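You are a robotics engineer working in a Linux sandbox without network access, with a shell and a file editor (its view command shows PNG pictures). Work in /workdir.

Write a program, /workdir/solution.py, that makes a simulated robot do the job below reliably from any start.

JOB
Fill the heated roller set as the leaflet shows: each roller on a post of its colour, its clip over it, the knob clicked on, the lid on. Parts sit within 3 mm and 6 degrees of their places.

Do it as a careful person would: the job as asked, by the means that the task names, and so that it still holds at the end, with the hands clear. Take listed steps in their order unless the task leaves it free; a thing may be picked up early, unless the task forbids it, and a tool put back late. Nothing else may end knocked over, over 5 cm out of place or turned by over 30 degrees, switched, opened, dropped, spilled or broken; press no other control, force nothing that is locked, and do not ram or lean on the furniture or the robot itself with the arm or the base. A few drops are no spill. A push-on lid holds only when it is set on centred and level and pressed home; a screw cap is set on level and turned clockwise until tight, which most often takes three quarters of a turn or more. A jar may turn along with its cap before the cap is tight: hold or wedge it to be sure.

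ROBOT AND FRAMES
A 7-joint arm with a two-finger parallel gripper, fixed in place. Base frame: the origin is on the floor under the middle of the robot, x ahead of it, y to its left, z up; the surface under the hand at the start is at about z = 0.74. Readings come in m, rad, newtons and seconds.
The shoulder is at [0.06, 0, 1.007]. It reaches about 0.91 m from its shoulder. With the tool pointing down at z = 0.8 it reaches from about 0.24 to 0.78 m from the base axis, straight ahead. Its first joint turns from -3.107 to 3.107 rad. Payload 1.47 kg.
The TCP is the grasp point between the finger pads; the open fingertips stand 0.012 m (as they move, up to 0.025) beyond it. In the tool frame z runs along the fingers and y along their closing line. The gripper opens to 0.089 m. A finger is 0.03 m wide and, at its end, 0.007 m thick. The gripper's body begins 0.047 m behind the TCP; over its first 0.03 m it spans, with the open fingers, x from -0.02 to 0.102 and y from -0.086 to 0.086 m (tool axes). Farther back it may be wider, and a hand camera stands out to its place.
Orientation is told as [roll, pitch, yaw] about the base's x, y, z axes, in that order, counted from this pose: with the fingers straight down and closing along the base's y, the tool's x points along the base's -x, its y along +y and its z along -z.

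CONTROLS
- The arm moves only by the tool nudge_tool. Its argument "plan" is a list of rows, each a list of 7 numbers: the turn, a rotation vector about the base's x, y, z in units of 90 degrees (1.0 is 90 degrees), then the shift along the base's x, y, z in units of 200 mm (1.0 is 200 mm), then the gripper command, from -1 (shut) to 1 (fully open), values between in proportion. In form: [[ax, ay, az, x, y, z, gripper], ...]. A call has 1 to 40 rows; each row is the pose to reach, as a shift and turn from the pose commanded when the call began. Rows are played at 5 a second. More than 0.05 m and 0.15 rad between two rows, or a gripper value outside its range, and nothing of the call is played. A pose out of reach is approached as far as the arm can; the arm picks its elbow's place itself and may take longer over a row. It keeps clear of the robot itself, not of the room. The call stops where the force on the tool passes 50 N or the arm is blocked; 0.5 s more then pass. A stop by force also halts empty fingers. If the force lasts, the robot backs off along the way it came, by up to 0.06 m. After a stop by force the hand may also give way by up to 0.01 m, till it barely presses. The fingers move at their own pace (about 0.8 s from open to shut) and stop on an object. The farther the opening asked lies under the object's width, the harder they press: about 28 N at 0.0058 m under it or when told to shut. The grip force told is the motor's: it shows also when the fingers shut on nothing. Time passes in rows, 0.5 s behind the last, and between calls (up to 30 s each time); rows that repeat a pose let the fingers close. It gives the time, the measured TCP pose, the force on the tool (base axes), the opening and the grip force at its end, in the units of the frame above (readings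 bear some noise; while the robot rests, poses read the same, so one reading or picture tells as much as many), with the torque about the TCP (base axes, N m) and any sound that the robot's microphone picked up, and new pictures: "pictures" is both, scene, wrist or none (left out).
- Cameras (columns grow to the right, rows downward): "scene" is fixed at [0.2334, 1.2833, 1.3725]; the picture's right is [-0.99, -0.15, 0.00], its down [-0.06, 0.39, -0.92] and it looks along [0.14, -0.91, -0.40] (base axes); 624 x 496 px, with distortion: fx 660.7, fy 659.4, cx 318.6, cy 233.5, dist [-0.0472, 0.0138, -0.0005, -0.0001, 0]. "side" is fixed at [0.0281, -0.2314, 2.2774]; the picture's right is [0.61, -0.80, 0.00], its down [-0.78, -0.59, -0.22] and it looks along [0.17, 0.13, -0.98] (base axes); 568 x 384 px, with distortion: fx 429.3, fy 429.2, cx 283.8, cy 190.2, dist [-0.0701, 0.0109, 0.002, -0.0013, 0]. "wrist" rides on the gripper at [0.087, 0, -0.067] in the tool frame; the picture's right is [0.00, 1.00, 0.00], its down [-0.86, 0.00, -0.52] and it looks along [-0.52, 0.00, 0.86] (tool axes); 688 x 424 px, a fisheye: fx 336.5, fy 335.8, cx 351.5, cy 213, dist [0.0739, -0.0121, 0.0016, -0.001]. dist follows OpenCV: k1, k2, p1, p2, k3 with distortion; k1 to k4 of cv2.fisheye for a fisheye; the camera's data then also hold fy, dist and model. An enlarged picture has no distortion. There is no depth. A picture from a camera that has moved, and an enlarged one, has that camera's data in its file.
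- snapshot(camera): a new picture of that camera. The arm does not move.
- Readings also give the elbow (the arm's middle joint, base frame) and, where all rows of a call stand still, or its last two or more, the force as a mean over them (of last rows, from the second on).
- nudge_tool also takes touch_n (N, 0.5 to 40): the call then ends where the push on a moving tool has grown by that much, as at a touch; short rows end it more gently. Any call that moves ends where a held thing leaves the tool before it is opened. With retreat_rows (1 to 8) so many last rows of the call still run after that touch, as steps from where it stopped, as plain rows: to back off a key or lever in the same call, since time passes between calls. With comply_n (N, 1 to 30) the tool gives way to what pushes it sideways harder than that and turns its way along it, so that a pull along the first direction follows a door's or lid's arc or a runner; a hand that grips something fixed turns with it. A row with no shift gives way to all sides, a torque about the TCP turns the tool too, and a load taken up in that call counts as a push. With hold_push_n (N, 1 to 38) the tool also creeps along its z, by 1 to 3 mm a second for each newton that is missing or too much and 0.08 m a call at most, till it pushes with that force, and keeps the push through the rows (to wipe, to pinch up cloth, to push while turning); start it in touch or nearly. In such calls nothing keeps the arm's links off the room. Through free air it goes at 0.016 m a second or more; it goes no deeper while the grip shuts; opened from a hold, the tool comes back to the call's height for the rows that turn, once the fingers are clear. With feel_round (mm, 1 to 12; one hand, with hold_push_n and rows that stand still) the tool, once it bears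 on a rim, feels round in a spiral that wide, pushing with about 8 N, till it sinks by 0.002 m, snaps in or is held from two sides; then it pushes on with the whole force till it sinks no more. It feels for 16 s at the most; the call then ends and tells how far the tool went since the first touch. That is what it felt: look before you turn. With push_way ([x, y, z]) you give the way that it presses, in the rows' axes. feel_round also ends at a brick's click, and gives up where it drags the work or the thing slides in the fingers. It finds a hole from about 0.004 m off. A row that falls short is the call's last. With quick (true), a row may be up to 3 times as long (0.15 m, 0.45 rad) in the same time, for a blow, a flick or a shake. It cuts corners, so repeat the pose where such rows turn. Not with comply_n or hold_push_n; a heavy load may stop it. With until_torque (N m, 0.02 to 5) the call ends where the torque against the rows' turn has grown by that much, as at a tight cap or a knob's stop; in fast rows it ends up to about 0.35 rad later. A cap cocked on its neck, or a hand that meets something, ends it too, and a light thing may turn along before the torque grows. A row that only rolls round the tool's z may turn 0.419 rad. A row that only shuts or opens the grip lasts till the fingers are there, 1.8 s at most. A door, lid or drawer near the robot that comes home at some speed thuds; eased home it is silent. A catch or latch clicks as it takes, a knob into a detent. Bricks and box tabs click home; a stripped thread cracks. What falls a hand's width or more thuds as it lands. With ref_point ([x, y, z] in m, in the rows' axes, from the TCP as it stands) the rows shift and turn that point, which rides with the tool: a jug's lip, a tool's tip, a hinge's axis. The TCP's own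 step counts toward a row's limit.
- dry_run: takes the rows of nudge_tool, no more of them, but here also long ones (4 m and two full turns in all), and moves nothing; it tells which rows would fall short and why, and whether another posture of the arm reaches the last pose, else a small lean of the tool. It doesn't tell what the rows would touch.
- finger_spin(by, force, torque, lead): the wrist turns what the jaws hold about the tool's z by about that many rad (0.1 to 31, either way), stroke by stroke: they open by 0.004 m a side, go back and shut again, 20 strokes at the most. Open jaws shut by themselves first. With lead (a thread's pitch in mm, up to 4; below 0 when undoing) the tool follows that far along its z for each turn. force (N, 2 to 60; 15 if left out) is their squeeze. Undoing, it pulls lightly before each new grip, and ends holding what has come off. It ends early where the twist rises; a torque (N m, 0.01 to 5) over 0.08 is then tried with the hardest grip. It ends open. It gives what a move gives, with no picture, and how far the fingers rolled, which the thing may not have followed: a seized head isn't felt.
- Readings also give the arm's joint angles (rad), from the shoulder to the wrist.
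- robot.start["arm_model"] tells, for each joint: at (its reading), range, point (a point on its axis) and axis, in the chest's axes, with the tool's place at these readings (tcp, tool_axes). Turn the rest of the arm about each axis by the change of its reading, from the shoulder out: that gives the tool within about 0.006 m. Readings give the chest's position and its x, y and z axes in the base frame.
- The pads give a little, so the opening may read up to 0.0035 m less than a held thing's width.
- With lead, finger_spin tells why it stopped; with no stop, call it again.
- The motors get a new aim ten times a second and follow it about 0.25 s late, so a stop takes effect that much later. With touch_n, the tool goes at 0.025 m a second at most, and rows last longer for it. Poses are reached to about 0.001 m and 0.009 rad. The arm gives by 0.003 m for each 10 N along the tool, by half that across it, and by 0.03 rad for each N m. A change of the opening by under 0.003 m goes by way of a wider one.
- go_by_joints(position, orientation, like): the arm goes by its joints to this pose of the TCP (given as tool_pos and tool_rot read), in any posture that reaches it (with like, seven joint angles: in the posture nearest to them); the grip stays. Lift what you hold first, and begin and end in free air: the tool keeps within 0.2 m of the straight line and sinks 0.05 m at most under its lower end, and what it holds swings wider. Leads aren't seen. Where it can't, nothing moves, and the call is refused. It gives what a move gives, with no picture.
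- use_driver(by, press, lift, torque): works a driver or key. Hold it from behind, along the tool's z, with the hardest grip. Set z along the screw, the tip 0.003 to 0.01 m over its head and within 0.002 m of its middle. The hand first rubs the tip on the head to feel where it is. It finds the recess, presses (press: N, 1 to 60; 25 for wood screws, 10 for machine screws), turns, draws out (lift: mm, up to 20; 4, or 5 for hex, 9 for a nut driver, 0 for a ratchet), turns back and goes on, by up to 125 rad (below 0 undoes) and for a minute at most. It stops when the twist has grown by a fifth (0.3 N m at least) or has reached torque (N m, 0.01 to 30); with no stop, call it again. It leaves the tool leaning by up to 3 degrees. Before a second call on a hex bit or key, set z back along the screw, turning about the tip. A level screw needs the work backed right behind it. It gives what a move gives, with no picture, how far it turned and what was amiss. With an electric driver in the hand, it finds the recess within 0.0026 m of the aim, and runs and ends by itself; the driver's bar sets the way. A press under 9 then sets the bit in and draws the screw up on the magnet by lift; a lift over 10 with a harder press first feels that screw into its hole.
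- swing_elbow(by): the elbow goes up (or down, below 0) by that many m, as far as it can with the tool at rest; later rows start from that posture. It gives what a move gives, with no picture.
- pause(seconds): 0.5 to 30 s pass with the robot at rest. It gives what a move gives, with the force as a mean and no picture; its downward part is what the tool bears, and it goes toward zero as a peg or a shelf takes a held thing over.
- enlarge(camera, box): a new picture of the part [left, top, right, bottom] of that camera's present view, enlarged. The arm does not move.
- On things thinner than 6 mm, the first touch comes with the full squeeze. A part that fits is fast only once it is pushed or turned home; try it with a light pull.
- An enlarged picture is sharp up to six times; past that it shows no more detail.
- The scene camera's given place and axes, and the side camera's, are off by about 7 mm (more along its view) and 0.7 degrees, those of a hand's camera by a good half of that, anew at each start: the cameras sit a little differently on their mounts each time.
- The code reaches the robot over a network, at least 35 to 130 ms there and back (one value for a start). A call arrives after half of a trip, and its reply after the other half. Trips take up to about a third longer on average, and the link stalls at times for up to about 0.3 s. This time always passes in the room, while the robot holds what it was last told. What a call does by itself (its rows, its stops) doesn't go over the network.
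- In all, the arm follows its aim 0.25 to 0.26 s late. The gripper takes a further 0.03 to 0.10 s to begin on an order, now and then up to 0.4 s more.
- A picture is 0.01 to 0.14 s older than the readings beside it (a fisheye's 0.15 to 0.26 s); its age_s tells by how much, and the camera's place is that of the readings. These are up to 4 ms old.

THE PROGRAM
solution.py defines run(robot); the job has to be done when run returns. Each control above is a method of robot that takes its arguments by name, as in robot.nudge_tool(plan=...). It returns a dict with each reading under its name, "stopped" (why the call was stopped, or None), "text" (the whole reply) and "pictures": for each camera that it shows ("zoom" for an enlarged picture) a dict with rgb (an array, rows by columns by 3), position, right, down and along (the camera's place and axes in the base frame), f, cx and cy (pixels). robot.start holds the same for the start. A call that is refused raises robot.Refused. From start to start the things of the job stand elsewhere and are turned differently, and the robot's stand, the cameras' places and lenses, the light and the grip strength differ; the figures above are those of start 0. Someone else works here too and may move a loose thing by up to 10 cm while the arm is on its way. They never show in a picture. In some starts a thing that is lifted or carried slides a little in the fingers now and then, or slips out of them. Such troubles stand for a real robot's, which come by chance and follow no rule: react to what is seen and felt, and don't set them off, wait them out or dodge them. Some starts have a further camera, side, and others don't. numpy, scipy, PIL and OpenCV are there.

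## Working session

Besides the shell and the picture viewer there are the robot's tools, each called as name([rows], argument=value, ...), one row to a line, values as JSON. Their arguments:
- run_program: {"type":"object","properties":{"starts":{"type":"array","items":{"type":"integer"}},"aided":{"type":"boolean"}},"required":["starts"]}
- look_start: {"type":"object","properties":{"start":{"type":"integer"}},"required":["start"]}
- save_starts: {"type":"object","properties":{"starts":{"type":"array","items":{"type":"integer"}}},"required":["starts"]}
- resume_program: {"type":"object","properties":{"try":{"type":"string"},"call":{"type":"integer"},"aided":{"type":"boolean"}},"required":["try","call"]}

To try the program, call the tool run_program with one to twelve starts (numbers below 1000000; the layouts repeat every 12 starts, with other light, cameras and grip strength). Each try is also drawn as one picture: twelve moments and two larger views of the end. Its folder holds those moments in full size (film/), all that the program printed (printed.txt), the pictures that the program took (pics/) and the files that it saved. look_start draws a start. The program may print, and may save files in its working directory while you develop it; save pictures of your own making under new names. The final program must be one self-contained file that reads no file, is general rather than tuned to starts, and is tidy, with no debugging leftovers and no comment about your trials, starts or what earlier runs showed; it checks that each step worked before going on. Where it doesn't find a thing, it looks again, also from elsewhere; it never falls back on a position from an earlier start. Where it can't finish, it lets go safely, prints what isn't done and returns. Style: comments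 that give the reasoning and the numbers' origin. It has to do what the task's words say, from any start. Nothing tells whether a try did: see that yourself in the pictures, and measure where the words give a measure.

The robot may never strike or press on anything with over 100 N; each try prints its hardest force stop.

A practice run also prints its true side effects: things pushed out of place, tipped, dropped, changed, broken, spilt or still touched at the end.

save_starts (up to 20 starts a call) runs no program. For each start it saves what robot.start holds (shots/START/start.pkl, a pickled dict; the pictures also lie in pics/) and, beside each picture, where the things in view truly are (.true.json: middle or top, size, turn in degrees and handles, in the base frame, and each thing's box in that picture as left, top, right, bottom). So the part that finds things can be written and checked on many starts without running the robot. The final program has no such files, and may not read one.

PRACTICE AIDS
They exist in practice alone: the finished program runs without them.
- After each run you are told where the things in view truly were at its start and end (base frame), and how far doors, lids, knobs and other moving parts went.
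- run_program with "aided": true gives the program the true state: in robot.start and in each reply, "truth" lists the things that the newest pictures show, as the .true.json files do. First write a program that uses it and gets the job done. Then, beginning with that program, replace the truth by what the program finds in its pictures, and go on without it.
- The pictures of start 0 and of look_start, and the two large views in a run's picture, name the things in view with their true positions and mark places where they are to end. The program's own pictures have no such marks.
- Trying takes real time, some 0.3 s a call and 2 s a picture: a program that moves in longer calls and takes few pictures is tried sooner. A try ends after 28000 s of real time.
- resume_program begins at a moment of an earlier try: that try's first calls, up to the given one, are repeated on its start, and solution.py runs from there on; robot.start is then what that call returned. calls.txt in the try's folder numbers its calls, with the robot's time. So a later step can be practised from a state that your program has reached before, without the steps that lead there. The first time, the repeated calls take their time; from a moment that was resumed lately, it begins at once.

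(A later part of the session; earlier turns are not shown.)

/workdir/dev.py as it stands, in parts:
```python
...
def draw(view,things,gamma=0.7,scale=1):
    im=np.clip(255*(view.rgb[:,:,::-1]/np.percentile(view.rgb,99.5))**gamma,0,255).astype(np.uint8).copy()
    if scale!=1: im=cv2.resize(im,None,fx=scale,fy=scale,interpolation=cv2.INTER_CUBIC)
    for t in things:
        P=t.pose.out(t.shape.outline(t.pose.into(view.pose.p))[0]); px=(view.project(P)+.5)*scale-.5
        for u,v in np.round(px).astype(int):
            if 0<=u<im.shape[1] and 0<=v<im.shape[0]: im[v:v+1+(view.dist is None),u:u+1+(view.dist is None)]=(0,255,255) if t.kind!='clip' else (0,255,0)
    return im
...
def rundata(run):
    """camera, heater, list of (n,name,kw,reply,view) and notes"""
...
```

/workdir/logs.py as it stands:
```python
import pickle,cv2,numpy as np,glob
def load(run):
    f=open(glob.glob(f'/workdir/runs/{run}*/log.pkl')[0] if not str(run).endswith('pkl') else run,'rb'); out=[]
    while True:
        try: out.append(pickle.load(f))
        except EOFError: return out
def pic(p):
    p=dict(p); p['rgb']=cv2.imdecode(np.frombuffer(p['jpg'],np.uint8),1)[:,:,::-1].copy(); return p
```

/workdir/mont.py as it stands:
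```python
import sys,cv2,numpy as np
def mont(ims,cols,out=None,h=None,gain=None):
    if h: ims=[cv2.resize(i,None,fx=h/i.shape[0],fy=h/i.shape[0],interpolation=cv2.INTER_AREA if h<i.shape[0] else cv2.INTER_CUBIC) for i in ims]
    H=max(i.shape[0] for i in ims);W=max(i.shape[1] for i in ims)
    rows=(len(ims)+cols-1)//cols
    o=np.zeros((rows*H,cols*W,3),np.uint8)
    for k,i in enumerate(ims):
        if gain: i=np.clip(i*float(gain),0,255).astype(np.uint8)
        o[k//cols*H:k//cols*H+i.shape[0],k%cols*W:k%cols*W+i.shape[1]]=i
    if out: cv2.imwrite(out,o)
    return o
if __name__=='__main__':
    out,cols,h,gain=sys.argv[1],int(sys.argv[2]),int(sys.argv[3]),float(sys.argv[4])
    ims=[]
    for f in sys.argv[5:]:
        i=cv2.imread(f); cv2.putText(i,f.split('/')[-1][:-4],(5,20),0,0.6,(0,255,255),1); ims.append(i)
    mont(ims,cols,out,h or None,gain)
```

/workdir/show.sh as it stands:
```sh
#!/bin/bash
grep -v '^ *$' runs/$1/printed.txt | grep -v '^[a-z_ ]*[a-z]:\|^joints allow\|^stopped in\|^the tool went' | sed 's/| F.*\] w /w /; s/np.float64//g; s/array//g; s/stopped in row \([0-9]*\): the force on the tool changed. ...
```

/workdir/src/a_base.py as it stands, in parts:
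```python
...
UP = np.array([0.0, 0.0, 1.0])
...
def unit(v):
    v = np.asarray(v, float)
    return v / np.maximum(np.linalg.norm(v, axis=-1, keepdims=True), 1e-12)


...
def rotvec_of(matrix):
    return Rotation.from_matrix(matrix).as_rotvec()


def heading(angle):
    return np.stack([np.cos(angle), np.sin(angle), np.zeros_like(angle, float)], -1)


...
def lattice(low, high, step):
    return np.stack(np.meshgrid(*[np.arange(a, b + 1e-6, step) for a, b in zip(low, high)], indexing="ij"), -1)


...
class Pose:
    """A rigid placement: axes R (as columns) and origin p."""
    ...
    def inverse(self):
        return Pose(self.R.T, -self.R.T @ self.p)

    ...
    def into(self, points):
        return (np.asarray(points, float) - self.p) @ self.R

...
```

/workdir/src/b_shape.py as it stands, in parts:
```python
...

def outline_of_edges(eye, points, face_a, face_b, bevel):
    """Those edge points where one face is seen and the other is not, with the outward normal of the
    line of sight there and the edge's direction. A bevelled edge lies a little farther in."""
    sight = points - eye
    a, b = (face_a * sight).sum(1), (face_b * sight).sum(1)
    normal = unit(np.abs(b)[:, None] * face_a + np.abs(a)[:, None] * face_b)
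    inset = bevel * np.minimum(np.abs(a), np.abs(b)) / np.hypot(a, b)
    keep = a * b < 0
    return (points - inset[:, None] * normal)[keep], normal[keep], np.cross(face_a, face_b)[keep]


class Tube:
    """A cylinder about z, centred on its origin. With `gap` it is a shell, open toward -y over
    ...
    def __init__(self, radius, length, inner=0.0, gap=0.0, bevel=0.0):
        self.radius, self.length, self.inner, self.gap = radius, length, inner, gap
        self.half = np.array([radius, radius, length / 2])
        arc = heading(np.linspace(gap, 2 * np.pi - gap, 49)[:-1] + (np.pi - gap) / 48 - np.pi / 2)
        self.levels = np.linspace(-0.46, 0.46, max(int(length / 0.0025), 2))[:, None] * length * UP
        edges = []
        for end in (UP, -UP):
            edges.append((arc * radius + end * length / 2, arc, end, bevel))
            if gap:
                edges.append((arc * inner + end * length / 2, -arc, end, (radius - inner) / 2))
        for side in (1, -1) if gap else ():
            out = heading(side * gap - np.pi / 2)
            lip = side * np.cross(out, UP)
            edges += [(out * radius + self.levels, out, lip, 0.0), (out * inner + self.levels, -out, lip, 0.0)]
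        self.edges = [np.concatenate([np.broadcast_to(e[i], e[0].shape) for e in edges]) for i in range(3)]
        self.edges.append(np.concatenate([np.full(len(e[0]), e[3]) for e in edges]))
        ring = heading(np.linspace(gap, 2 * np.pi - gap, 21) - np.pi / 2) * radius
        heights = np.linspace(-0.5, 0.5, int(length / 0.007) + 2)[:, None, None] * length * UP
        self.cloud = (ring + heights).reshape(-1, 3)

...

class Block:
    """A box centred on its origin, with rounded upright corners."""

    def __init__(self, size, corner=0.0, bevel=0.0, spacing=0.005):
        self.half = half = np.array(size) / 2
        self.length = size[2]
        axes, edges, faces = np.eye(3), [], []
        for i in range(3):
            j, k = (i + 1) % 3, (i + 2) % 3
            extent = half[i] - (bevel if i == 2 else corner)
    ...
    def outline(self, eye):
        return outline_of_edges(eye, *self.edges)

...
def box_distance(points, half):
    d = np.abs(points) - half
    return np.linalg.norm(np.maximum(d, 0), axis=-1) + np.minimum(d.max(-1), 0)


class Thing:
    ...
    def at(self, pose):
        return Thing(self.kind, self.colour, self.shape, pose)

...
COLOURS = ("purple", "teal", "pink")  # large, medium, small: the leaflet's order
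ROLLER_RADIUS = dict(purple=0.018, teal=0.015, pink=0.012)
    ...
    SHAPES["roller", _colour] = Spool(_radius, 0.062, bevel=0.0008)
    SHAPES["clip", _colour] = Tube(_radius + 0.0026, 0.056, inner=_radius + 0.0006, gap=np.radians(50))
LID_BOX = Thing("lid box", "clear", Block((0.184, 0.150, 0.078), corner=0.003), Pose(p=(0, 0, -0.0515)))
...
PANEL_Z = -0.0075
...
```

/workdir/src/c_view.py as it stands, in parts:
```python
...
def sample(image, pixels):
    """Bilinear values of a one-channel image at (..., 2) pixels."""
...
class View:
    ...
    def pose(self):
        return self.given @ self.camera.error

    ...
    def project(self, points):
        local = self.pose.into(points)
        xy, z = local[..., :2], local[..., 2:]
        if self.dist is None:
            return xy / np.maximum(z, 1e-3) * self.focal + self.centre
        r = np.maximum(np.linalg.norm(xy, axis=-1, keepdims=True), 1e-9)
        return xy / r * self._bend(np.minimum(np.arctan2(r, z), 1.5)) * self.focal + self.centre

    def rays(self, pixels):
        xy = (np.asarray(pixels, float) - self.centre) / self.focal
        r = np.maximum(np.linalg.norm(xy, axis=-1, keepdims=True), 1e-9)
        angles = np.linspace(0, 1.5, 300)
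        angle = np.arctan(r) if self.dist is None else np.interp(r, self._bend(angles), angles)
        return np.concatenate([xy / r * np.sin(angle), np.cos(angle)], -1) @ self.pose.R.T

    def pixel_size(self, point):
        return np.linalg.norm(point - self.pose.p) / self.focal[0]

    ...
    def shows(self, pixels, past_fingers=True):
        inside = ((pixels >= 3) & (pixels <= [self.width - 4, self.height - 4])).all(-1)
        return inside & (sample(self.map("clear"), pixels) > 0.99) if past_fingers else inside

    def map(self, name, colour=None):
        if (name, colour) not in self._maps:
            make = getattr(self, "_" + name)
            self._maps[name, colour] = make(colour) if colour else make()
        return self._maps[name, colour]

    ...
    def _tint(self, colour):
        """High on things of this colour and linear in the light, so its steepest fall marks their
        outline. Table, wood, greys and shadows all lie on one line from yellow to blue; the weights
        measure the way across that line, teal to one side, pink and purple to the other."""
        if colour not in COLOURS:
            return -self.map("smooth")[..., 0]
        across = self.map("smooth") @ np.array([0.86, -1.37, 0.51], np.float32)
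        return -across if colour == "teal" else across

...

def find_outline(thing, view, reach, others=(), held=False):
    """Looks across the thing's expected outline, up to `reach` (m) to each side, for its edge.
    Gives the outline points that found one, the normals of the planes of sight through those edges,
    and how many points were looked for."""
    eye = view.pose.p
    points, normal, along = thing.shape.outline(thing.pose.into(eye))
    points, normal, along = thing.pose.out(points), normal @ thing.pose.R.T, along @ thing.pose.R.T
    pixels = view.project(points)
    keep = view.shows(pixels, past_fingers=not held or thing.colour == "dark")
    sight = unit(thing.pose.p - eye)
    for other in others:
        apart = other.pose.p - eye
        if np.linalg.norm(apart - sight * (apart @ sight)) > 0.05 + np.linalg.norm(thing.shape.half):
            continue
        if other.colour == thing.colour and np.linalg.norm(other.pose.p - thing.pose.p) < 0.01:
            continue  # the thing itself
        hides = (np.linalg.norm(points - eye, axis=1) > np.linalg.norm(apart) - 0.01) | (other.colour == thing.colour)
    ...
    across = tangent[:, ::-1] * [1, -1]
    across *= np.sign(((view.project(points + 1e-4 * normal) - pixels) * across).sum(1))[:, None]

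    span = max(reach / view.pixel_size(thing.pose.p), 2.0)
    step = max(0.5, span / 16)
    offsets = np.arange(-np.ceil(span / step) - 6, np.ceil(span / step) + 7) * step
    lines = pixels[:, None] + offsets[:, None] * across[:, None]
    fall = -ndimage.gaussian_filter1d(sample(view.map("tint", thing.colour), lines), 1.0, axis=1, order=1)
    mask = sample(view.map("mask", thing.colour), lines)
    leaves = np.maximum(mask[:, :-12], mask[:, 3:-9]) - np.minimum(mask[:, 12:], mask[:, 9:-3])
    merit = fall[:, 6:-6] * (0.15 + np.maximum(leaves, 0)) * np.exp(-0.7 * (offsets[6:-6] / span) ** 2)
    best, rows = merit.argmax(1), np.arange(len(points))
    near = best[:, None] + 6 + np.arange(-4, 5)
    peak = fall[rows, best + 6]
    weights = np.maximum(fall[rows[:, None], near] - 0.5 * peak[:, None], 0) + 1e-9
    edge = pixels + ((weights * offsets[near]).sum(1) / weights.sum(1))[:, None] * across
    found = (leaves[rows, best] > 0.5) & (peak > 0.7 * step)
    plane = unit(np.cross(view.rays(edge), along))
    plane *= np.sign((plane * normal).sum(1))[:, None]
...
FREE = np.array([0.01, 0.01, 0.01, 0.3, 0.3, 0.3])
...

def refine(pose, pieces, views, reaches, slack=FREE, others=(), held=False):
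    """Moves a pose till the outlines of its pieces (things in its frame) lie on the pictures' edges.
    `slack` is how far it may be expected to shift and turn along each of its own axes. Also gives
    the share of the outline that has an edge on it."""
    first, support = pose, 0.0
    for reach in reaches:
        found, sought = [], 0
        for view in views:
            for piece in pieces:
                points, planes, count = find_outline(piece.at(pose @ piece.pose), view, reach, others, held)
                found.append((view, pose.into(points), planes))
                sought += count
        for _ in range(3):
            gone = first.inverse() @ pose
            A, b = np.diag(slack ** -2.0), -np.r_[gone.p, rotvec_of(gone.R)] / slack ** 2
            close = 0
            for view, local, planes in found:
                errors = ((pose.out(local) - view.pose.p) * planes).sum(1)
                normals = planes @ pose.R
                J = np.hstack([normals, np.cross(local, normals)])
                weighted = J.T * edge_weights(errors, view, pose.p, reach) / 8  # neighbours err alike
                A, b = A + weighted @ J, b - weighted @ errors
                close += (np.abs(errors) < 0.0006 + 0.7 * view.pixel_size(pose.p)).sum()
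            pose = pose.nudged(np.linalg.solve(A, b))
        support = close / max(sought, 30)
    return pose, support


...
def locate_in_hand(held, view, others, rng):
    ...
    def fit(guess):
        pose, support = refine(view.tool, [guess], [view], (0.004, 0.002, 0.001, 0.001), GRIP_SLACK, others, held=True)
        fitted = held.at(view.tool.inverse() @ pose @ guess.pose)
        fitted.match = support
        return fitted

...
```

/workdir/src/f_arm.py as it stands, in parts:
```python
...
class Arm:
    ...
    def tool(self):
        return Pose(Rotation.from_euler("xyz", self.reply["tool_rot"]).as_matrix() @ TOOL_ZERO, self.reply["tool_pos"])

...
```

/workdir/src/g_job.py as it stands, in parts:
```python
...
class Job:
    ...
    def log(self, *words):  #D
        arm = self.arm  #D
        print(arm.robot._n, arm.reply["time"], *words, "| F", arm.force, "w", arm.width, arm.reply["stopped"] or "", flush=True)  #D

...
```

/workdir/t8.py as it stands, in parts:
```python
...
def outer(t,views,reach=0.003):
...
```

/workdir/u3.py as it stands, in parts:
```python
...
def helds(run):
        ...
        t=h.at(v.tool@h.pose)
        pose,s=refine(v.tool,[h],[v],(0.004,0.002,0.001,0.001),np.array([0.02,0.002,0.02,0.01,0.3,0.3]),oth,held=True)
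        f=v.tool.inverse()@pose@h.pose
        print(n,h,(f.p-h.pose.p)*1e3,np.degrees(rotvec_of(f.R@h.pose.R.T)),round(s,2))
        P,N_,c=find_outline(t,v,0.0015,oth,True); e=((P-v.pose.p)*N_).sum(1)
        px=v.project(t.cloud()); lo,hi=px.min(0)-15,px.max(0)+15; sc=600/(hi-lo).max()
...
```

View /workdir/v/a.png

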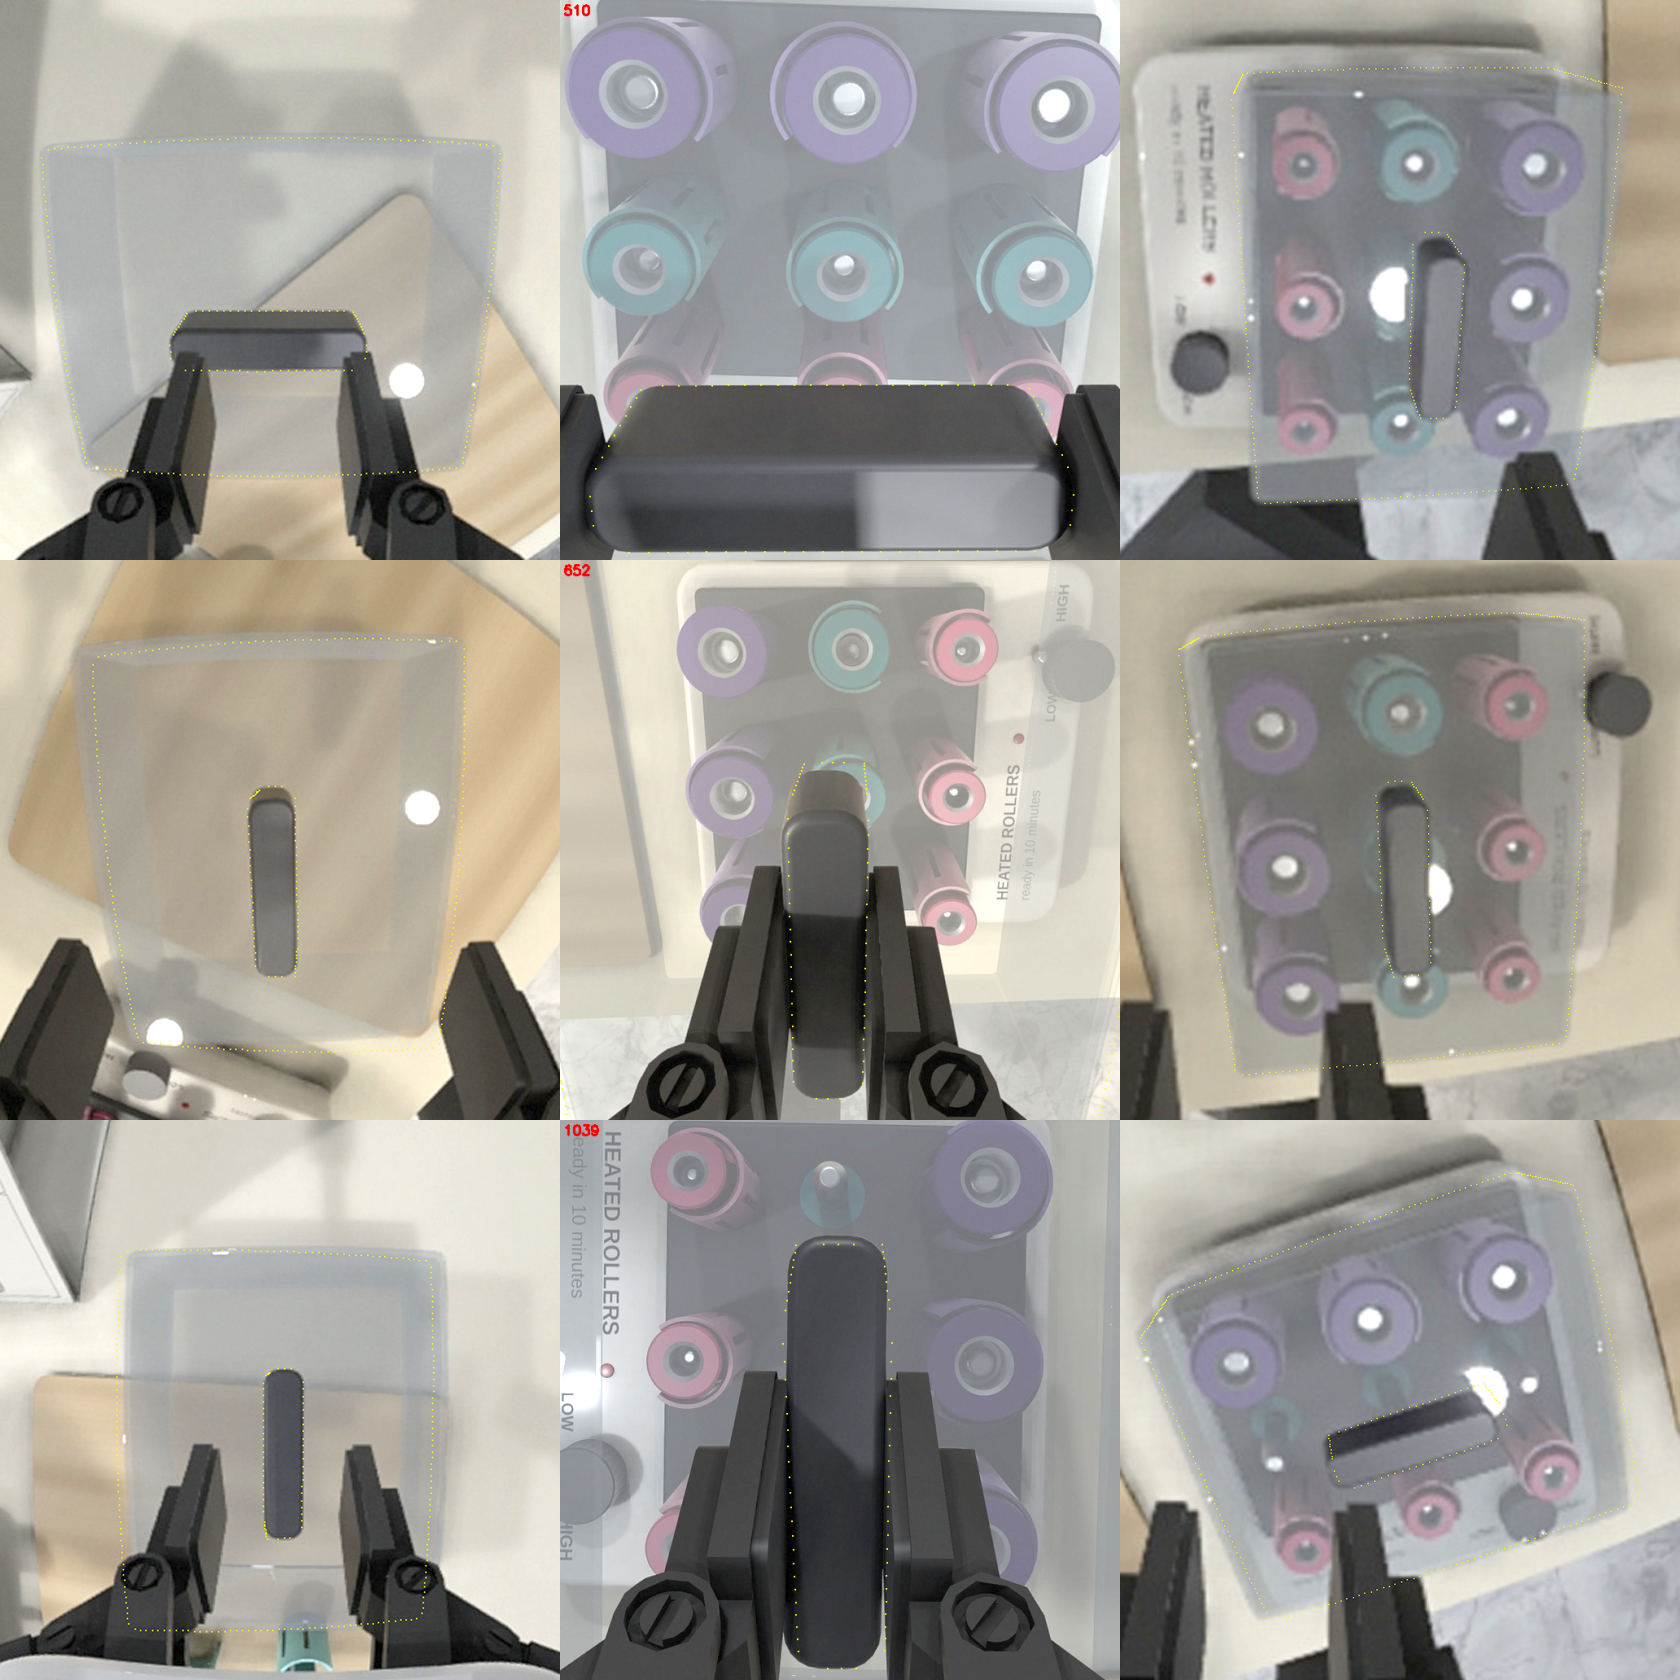

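```bash
cd /workdir && cat > u5.py <<'E'
from dev import *
L,cam,H,V,N=rundata('010_start4')
for n,name,kw,r,dt in L:
    if name!='note' and 622<=n<=626: print(n,name,r.get('time'),r.get('tool_pos'),r.get('grip_width'),r.get('stopped'),r.get('heard'),r.get('wrist_force'))
for run in ('010_start4','010_start7','010_start9'):
  L,cam,H,V,N=rundata(run)
  print([(n,r.get('heard')) for n,name,kw,r,dt in L if name!='note' and 'heard' in r.get('text','')])
  print(set(str(r.get('stopped'))[16:70] for n,name,kw,r,dt in L if name!='note'))
print(list(L[-8][3].keys()))
E
export OMP_NUM_THREADS=1 OPENBLAS_NUM_THREADS=1; python u5.py; ./show.sh 010_start9 | grep heater | tr '\n' ' ' | sed 's/   heater//g' | cut -c1-1500
```

```text
622 nudge_tool 734.9 [0.862, 0.1016, 0.9935] 0.0699 None None [-0.1, 0.4, -2.4]
623 go_by_joints 737.0 [0.5805, 0.1742, 1.0838] 0.0 the held thing left the tool; the commanded pose is now the measured one thud [0.2, -1.9, 0.4]
624 pause 738.1 [0.5806, 0.1741, 1.0836] 0.0 None None [0.5, 0.3, -0.3]
625 go_by_joints 740.1 [0.5133, 0.3249, 0.9919] 0.0 None None [-0.6, 0.2, -0.3]
626 pause 741.1 [0.5132, 0.3249, 0.9918] 0.0 None None [-0.1, 0.0, 1.3]
[(623, 'thud')]
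{'', 'eft the tool; the commanded pose is now the measured o', ': the force on the tool changed by as much as was aske', ': it sank and bears again, or is held from two sides; '}
[(494, 'snap')]
{'', ': the force on the tool changed by as much as was aske', ': it sank and bears again, or is held from two sides; '}
[(1023, 'snap')]
{'', ': the force on the tool changed by as much as was aske', ': it sank and bears again, or is held from two sides; '}
['stopped', 'text', 'time', 'tool_pos', 'tool_rot', 'wrist_force', 'mean force', 'moment', 'grip_width', 'finger_force', 'joint angles', 'elbow', 'chest position', 'chest axes', 'pictures']
44 43.6 heater 0.6409583687782288 w 0.0889   [-0.16  0.2  -0.  ] -0.1 0.82  [-0.64  1.45 -0.  ] 0.6 0.86  [ 0.39 -2.15 -0.  ] 0.1 0.95  [ 0.88  0.43 -0.  ] -3.9 0.79  [-0.34  0.36  0.  ] -2.2 0.76  [-0.63 -0.41 -0.  ] -5.7 0.7  [0.38 0.55 0.  ] 7.4 0.59  [-0.87  0.16 -0.  ] 0.2 0.69  [-1.54 -0.86  0.  ] 5.5 0.53  [0.64 0.13 0.  ] 2.4 0.67  [1.14 0.74 0.  ] -0.4 0.68  [-0.13 -0.85  0.  ] 5.6 0.57  [ 0.54 -1.02  0.  ] 4.8 0.71  [-0.69  0.87  0.  ] 0.7 0.13 
```

```bash
cd /workdir && cp -r src src_v1 && python - <<'E'
s=open('src/b_shape.py').read()
a=s.index('def outline_of_edges'); b=s.index('class Block:')
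new='''class Edges:
    """A shape's edges. Each run is points along one, the normals of its two faces, and its bevel."""

    def __init__(self, runs):
        self.points, self.face_a, self.face_b = (
            np.concatenate([np.broadcast_to(run[i], run[0].shape) for run in runs]) for i in range(3))
        self.bevel = np.concatenate([np.full(len(run[0]), run[3]) for run in runs])

    def outline(self, eye):
        """Those points where one face is seen and the other is not, with the outward normal of the
        line of sight there and the edge's direction. A bevelled edge lies a little farther in."""
        sight = self.points - eye
        a, b = (self.face_a * sight).sum(1), (self.face_b * sight).sum(1)
        normal = unit(np.abs(b)[:, None] * self.face_a + np.abs(a)[:, None] * self.face_b)
        inset = self.bevel * np.minimum(np.abs(a), np.abs(b)) / np.hypot(a, b)
        keep = a * b < 0
        return (self.points - inset[:, None] * normal)[keep], normal[keep], np.cross(self.face_a, self.face_b)[keep]


class Shape:
    """A solid centred on its origin. It tells which lines of sight meet it, its outline as seen from
    a point, and how far points are from it; `cloud` holds points on its surface."""

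    def fine_outline(self, eye):
        """The outline with the small features that only an enlarged picture shows."""
        return self.outline(eye)


def joined(*outlines):
    return tuple(np.concatenate([np.broadcast_to(o[i], o[0].shape) for o in outlines]) for i in range(3))


class Cylinder(Shape):
    """Its axis is z. Its side is left out for the angle `gap` to either side of -y."""

    def __init__(self, radius, length, bevel=0.0, gap=0.0):
        self.radius, self.length, self.gap = radius, length, gap
        self.half = np.array([radius, radius, length / 2])
        self.arc = heading(np.linspace(gap, 2 * np.pi - gap, 49)[:-1] + (np.pi - gap) / 48 - np.pi / 2)
        self.levels = np.linspace(-0.46, 0.46, max(int(length / 0.0025), 2))[:, None] * length * UP
        self.rims = [(self.arc * radius + end * length / 2, self.arc, end, bevel) for end in (UP, -UP)]
        self.edges = Edges(self.rims)
        ring = heading(np.linspace(gap, 2 * np.pi - gap, 21) - np.pi / 2) * radius
        heights = np.linspace(-0.5, 0.5, int(length / 0.007) + 2)[:, None, None] * length * UP
        self.cloud = (ring + heights).reshape(-1, 3)

    def crossings(self, eye, rays, *radii):
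        """For each radius, where along the rays they enter and leave a cylinder that wide."""
        ex, ey, ez = eye[..., 0], eye[..., 1], eye[..., 2]
        dx, dy, dz = rays[..., 0], rays[..., 1], rays[..., 2] + 1e-9
        flat = dx * dx + dy * dy + 1e-10
        nearest, miss = -(ex * dx + ey * dy) / flat, (ex * dy - ey * dx) ** 2 / flat
        middle, span = -ez / dz, self.length / 2 / np.abs(dz)
        for radius in radii:
            chord = np.sqrt(np.maximum(radius ** 2 - miss, 0) / flat)
            yield [np.clip(t, middle - span, middle + span) for t in (nearest - chord, nearest + chord)]

    def hits(self, eye, rays):
        (enter, leave), = self.crossings(eye, rays, self.radius)
        return enter < leave

    def outline(self, eye):
        pieces = [self.edges.outline(eye)]
        away = np.hypot(eye[0], eye[1])
        for side in (1, -1) if away > self.radius else ():
            out = heading(np.arctan2(eye[1], eye[0]) + side * np.arccos(self.radius / away))
            pieces.append((out * self.side_radius(self.levels[:, 2:]) + self.levels, out, UP))
        return joined(*pieces)

    def side_radius(self, z):
        return self.radius

    def distance(self, points):
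        return box_distance(np.stack([np.hypot(points[..., 0], points[..., 1]), points[..., 2]], -1), self.half[1:])


class Spool(Cylinder):
    """A roller. Between its two 4 mm rims the ribbed body is 0.8 mm slimmer all round; the mouth of
    its steel bore is 1 mm wider than half the roller."""

    def side_radius(self, z):
        return self.radius - 0.0008 * (np.abs(z) < self.length / 2 - 0.004)

    def fine_outline(self, eye):
        mouth = self.arc * (self.radius / 2 + 0.0005) + np.sign(eye[2]) * self.half * UP
        facing = abs(eye[2]) - self.half[2] > 0.25 * np.linalg.norm(eye)
        return joined(self.outline(eye), *[(mouth, -self.arc, np.cross(UP, self.arc))] * bool(facing))


class Shell(Cylinder):
    """A clip: a 2 mm wall, open over 100 degrees toward -y, with four slots of 3 by 33.6 mm."""

    SLOTS = heading(np.radians([15, 65, 115, 165]))
    SLOT_HALF = (0.0015, 0.0168)

    def __init__(self, inner, length):
        super().__init__(inner + 0.002, length, gap=np.radians(50))
        self.inner = inner
        walls = ((self.radius, 1), (inner, -1))
        runs = self.rims + [(self.arc * inner + end * length / 2, -self.arc, end, 0.001) for end in (UP, -UP)]
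        for side, (radius, face) in itertools.product((1, -1), walls):
            out = heading(side * self.gap - np.pi / 2)
            runs.append((out * radius + self.levels, face * out, side * np.cross(out, UP), 0.0))
        self.edges = Edges(runs)
        runs, (wide, long) = [], self.SLOT_HALF
        for out, side, (radius, face) in itertools.product(self.SLOTS, (1, -1), walls):
            aside = side * np.cross(UP, out)
            runs += [(out * radius + wide * aside + 0.58 * self.levels[::3], face * out, -aside, 0.0),
                     (out * radius + side * long * UP + np.outer([-0.4, 0, 0.4], wide * aside), face * out, -side * UP, 0.0)]
        self.slot_edges = Edges(runs)

    def in_gap(self, x, y):
        return np.abs(x) <= -y * float(np.tan(self.gap))

    def hits(self, eye, rays):
        """The slots count as solid here."""
        def solid(t):
            return ~self.in_gap(eye[..., 0] + t * rays[..., 0], eye[..., 1] + t * rays[..., 1])

        (enter, leave), (near_end, far_start) = self.crossings(eye, rays, self.radius, self.inner)
        return (((enter < near_end) & (solid(enter) | solid(near_end)))
                | ((far_start < leave) & (solid(far_start) | solid(leave))))

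    def outline(self, eye):
        points, normal, along = super().outline(eye)
        keep = ~self.hits(eye, points + 0.001 * normal - eye)
        return points[keep], normal[keep], along[keep]

    def fine_outline(self, eye):
        points, normal, along = self.slot_edges.outline(eye)
        through = points + 0.001 * normal
        path = through + np.arange(-0.06, 0.06, 0.0005)[:, None, None] * unit(through - eye)
        x, y, z = np.moveaxis(path, 2, 0)
        radius = np.hypot(x, y)
        in_slot = (radius ** 2 - (path @ self.SLOTS.T).max(2) ** 2 < self.SLOT_HALF[0] ** 2) & (np.abs(z) < self.SLOT_HALF[1])
        in_wall = (radius > self.inner) & (radius < self.radius) & (np.abs(z) < self.half[2])
        keep = ~(in_wall & ~in_slot & ~self.in_gap(x, y)).any(0)
        return joined(self.outline(eye), (points[keep], normal[keep], along[keep]))


'''
s=s[:a]+new+s[b:]
s=s.replace('class Block:','class Block(Shape):').replace('"""A box centred on its origin, with rounded upright corners."""','"""A box with rounded upright corners."""')
s=s.replace('''        self.edges = [np.concatenate([np.broadcast_to(e[i], e[0].shape) for e in edges]) for i in range(3)]
        self.edges.append(np.concatenate([np.full(len(e[0]), e[3]) for e in edges]))
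        self.cloud = np.concatenate(faces)''','''        self.edges, self.cloud = Edges(edges), np.concatenate(faces)''')
s=s.replace('return outline_of_edges(eye, *self.edges)','return self.edges.outline(eye)')
s=s.replace('Tube(_radius + 0.0026, 0.056, inner=_radius + 0.0006, gap=np.radians(50))','Shell(_radius + 0.0006, 0.056)').replace('Tube(','Cylinder(')
open('src/b_shape.py','w').write(s)
s=open('src/c_view.py').read()
s=s.replace('def find_outline(thing, view, reach, others=(), held=False):','def find_outline(thing, view, reach, others=()):')
s=s.replace('''    points, normal, along = thing.shape.outline(thing.pose.into(eye))
''','''    outline = thing.shape.fine_outline if view.pixel_size(thing.pose.p) < 0.0004 else thing.shape.outline
    points, normal, along = outline(thing.pose.into(eye))
''')
s=s.replace('keep = view.shows(pixels, past_fingers=not held or thing.colour == "dark")','keep = view.shows(pixels)')
s=s.replace('slack=FREE, others=(), held=False):','slack=FREE, others=()):').replace('view, reach, others, held)','view, reach, others)').replace('GRIP_SLACK, others, held=True)','GRIP_SLACK, others)')
open('src/c_view.py','w').write(s)
s=open('u3.py').read()
s=s.replace(',oth,held=True)',',oth)').replace('oth,True)','oth)').replace("print(n,h,","if not 540<n<880 or run[-1]!='9': print(n,h,")
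open('u3.py','w').write(s)
E
export OMP_NUM_THREADS=1 OPENBLAS_NUM_THREADS=1; python u3.py 010_start7 010_start9 010_start4
```

```text
72 purple roller [-0.21 -0.49  0.05] [-0.1  -0.26 -1.06] 0.91
94 purple roller [-1.14 -0.5   0.16] [-0.22  0.11  0.09] 0.97
116 purple roller [-1.5  -0.48  0.28] [-0.31 -0.25 -1.94] 0.98
138 purple clip [ 1.36 -0.58 -1.15] [-0.11 -0.51  0.56] 0.98
162 purple clip [ 0.45 -0.54 -1.67] [ 0.11 -0.22 -0.95] 0.95
188 purple clip [ 1.97 -0.45 -0.97] [-0.1  -0.12 -0.16] 0.91
212 teal roller [-0.43 -0.5   0.17] [-0.17 -0.1   0.19] 0.99
238 teal roller [ 0.16 -0.55  0.15] [ 0.02 -0.09 -0.29] 1.0
262 teal roller [ 0.82 -0.32  0.45] [ 0.01  1.62 -0.92] 0.92
286 teal clip [ 0.95 -0.48 -0.48] [-0.02  0.34  0.4 ] 0.92
308 teal clip [ 0.22 -0.53 -0.95] [ 0.08  0.38 -0.87] 0.95
332 teal clip [ 0.59 -0.12  0.33] [-0.13 -0.2  -0.33] 0.98
356 pink roller [ 0.38 -0.52  0.05] [-0.21  0.    2.39] 0.95
378 pink roller [-0.21 -0.44  0.05] [-0.41 -0.01  1.57] 0.95
399 pink roller [-0.28 -0.54 -0.05] [-0.1  -0.04  1.12] 0.94
420 pink clip [ 2.68 -0.44 -1.35] [ 0.02 -1.1   0.99] 0.93
442 pink clip [ 1.06 -0.53 -0.92] [-0.   -0.17 -0.54] 1.0
468 pink clip [ 0.63 -0.43 -1.62] [ 0.05 -0.8   0.65] 0.92
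95 purple roller [-0.21 -0.56  0.31] [-0.08 -0.12 -3.63] 1.0
117 purple roller [-0.84 -0.56  0.12] [-0.14 -0.43  0.74] 0.99
141 purple roller [-0.07 -0.57  0.49] [-0.11 -0.22  0.25] 1.0
165 purple clip [ 0.73 -0.45 -0.88] [-0.19  0.46  0.51] 0.99
187 purple clip [ 1.46 -0.75 -0.31] [ 0.02  0.01 -0.53] 0.8
215 purple clip [-0.32 -0.68  1.09] [ 0.06 -0.57 -0.07] 0.9
527 teal clip [ 0.27 -0.41 -0.69] [-0.16 -0.57  1.4 ] 0.97
887 pink roller [-0.93 -0.57  0.57] [ 0.02  0.18 -0.07] 1.0
910 pink roller [-1.78 -0.53  0.3 ] [-0.24 -0.29  1.2 ] 0.95
931 pink roller [-0.48 -0.55  0.02] [ 0.01 -0.13 -0.76] 0.98
953 pink clip [ 0.33 -0.43 -0.72] [0.03 0.17 0.13] 0.98
975 pink clip [ 0.87 -0.24 -2.12] [-0.42 -0.3   1.41] 0.86
995 pink clip [ 1.38 -0.53 -1.79] [ 0.06 -0.06 -0.44] 0.96
74 purple roller [-2.3  -0.41  0.32] [ 0.07 -0.2  -0.83] 0.83
115 purple roller [-1.43 -0.29  0.27] [-0.02 -0.21 -0.15] 0.97
157 purple roller [-0.16 -0.47 -0.01] [ 0.01 -0.33  0.59] 0.96
179 purple clip [-0.45 -0.43 -1.19] [ 0.03 -0.6   0.  ] 0.85
201 purple clip [-2.68 -0.17 -1.65] [-0.31 -0.36  1.92] 1.0
337 teal roller [-0.65 -0.37 -0.04] [ 0.12 -0.27  0.96] 0.98
359 teal roller [ 0.48 -0.29  0.22] [-0.05 -0.38  0.36] 0.99
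381 teal roller [-0.67 -0.36 -0.1 ] [ 0.01 -0.32 -0.07] 0.97
403 teal clip [ 2.08 -0.4  -0.68] [0.13 5.39 1.12] 0.98
425 teal clip [-0.79 -0.28 -0.33] [0.09 0.01 0.95] 1.0
447 teal clip [ 1.13 -0.41 -0.83] [ 0.14 -0.05 -0.18] 1.0
467 pink roller [-0.08 -0.33  0.44] [ 0.06 -0.28 -0.33] 1.0
489 pink roller [ 0.61 -0.39  0.29] [-0.06 -0.34  1.14] 1.0
511 pink roller [-1.26 -0.36  0.44] [ 0.01 -0.28 -0.59] 0.97
533 pink clip [ 1.71 -0.21 -0.88] [-0.09  1.01  0.95] 0.93
555 pink clip [ 0.75 -0.36 -1.94] [-0.14  0.25 -0.06] 0.95
581 pink clip [ 0.93 -0.29 -2.09] [ 0.03 -0.88  0.21] 0.73
```

```bash
cd /workdir && cat > u8.py <<'E'
from u3 import *
D=[x for run in ('010_start7','010_start9','010_start4') for x in helds(run) if x[1].kind=='clip' and not (run[-1]=='9' and 540<x[0]<880)]
for di,L in ((0.6,56),(0.8,56),(1.0,56),(0.8,57)):
    o=[]
    for n,h,v,oth in D:
        h=h.at(h.pose); h.shape=Shell(ROLLER_RADIUS[h.colour]+di/1e3,L/1e3)
        pose,s=refine(v.tool,[h],[v],(0.004,0.002,0.001,0.001),np.array([0.02,0.002,0.02,0.01,0.3,0.3]),oth)
        f=v.tool.inverse()@pose@h.pose
        P,N_,c=find_outline(h.at(pose@h.pose),v,0.001,oth); e=((P-v.pose.p)*N_).sum(1)
        o.append([*(f.p-h.pose.p)*1e3,*np.degrees(rotvec_of(f.R@h.pose.R.T)),s,np.median(np.abs(e))*1e4])
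    print(di,L,np.median(o,0),np.std(o,0))
E
export OMP_NUM_THREADS=1 OPENBLAS_NUM_THREADS=1; python u8.py
cat > u9.py <<'E'
from dev import *
ims=[]
for run in ('010_start7','010_start9','010_start4'):
    L,cam,H,V,N=rundata(run); ical=[i for n,k,r,i in N if k=='cal'][0]
    for v in V[ical-5:ical]:
        for z in (PANEL_Z+0.008,):
            g=lattice([0.043,-0.109,z],[0.067,-0.085,z],0.0001)[:,:,0].transpose(1,0,2)[::-1]
            px=v.project(H.out(g)).astype(np.float32); im=cv2.remap(draw(v,[]),px[...,0],px[...,1],cv2.INTER_CUBIC); im[::10,::10]=(0,0,255); cv2.circle(im,(120,120),30,(0,255,255)); ims.append(im)
mont(ims,5,'v/a.png')
E
python u9.py
```

```text
0.6 56 [ 0.81 -0.43 -0.94  0.02 -0.14  0.17  0.95  0.77] [1.06 0.15 0.74 0.14 1.2  0.75 0.07 0.19]
0.8 56 [-0.13 -0.47 -0.1  -0.02  0.2   0.17  0.95  0.65] [0.99 0.13 0.63 0.14 1.41 0.75 0.07 0.19]
1.0 56 [-1.26 -0.53  0.72 -0.03  0.54  0.2   0.95  0.71] [1.03 0.13 0.7  0.14 1.67 0.73 0.07 0.27]
0.8 57 [-0.38 -0.46  0.28  0.03 -0.14  0.13  0.95  0.75] [1.06 0.15 0.76 0.14 1.12 0.72 0.07 0.19]
```

View /workdir/v/a.png

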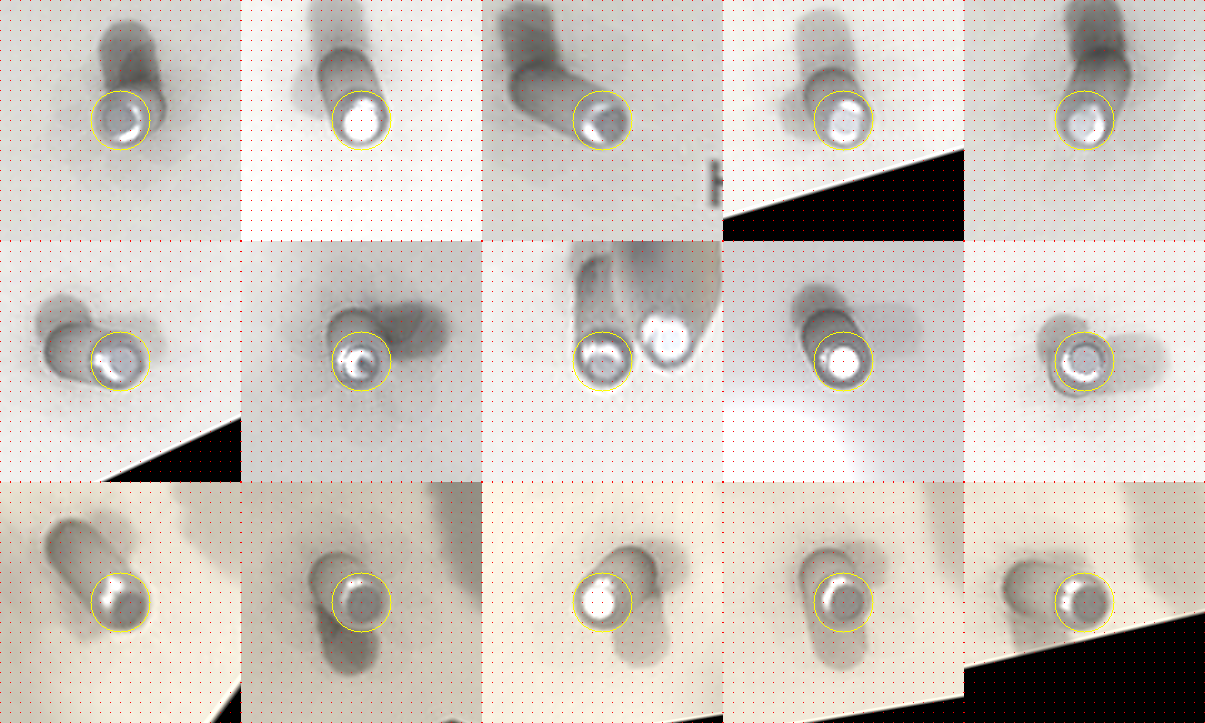

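```bash
cd /workdir && python - <<'E'
s=open('src/b_shape.py').read()
s=s.replace('Shell(_radius + 0.0006, 0.056)','Shell(_radius + 0.0008, 0.056)').replace('Cylinder(0.003, 0.008), Pose(p=(0.055, -0.097, PANEL_Z + 0.004))','Cylinder(0.003, 0.009), Pose(p=(0.055, -0.097, PANEL_Z + 0.0045))')
open('src/b_shape.py','w').write(s)
s=open('src/c_view.py').read()
s=s.replace('''        if colour not in COLOURS:
            return -self.map("smooth")[..., 0]
''','''        if colour == "clear":  # the lid lays a bluish veil over what is behind it
            return np.log(self.map("smooth") + 12) @ np.array([-200, 0, 200], np.float32)
        if colour not in COLOURS:
            return -self.map("smooth")[..., 0]
''')
s=s.replace('''    mask = sample(view.map("mask", thing.colour), lines)
    leaves = np.maximum(mask[:, :-12], mask[:, 3:-9]) - np.minimum(mask[:, 12:], mask[:, 9:-3])
''','''    leaves = np.ones_like(fall[:, 12:])
    if thing.colour != "clear":
        mask = sample(view.map("mask", thing.colour), lines)
        leaves = np.maximum(mask[:, :-12], mask[:, 3:-9]) - np.minimum(mask[:, 12:], mask[:, 9:-3])
''')
open('src/c_view.py','w').write(s)
E
cat > u10.py <<'E'
from dev import *
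ims=[]
for run in ('010_start7','010_start4','010_start9'):
  L,cam,H,V,N=rundata(run)
  n,k,r,i=[x for x in N if x[1]=='look'][-1]
  for v in (V[i-2],V[-3]):
    t=v.map('tint','clear'); g=v.map('smooth')[...,0]
    ims+=[draw(v,[]),cv2.cvtColor(np.clip(150+t*3,0,255).astype(np.uint8),8),cv2.cvtColor(np.clip(g*230/np.percentile(g,95),0,255).astype(np.uint8),8)]
mont(ims,3,'v/a.png',h=300)
E
export OMP_NUM_THREADS=1 OPENBLAS_NUM_THREADS=1; python u10.py
```

```text
(no output)
```

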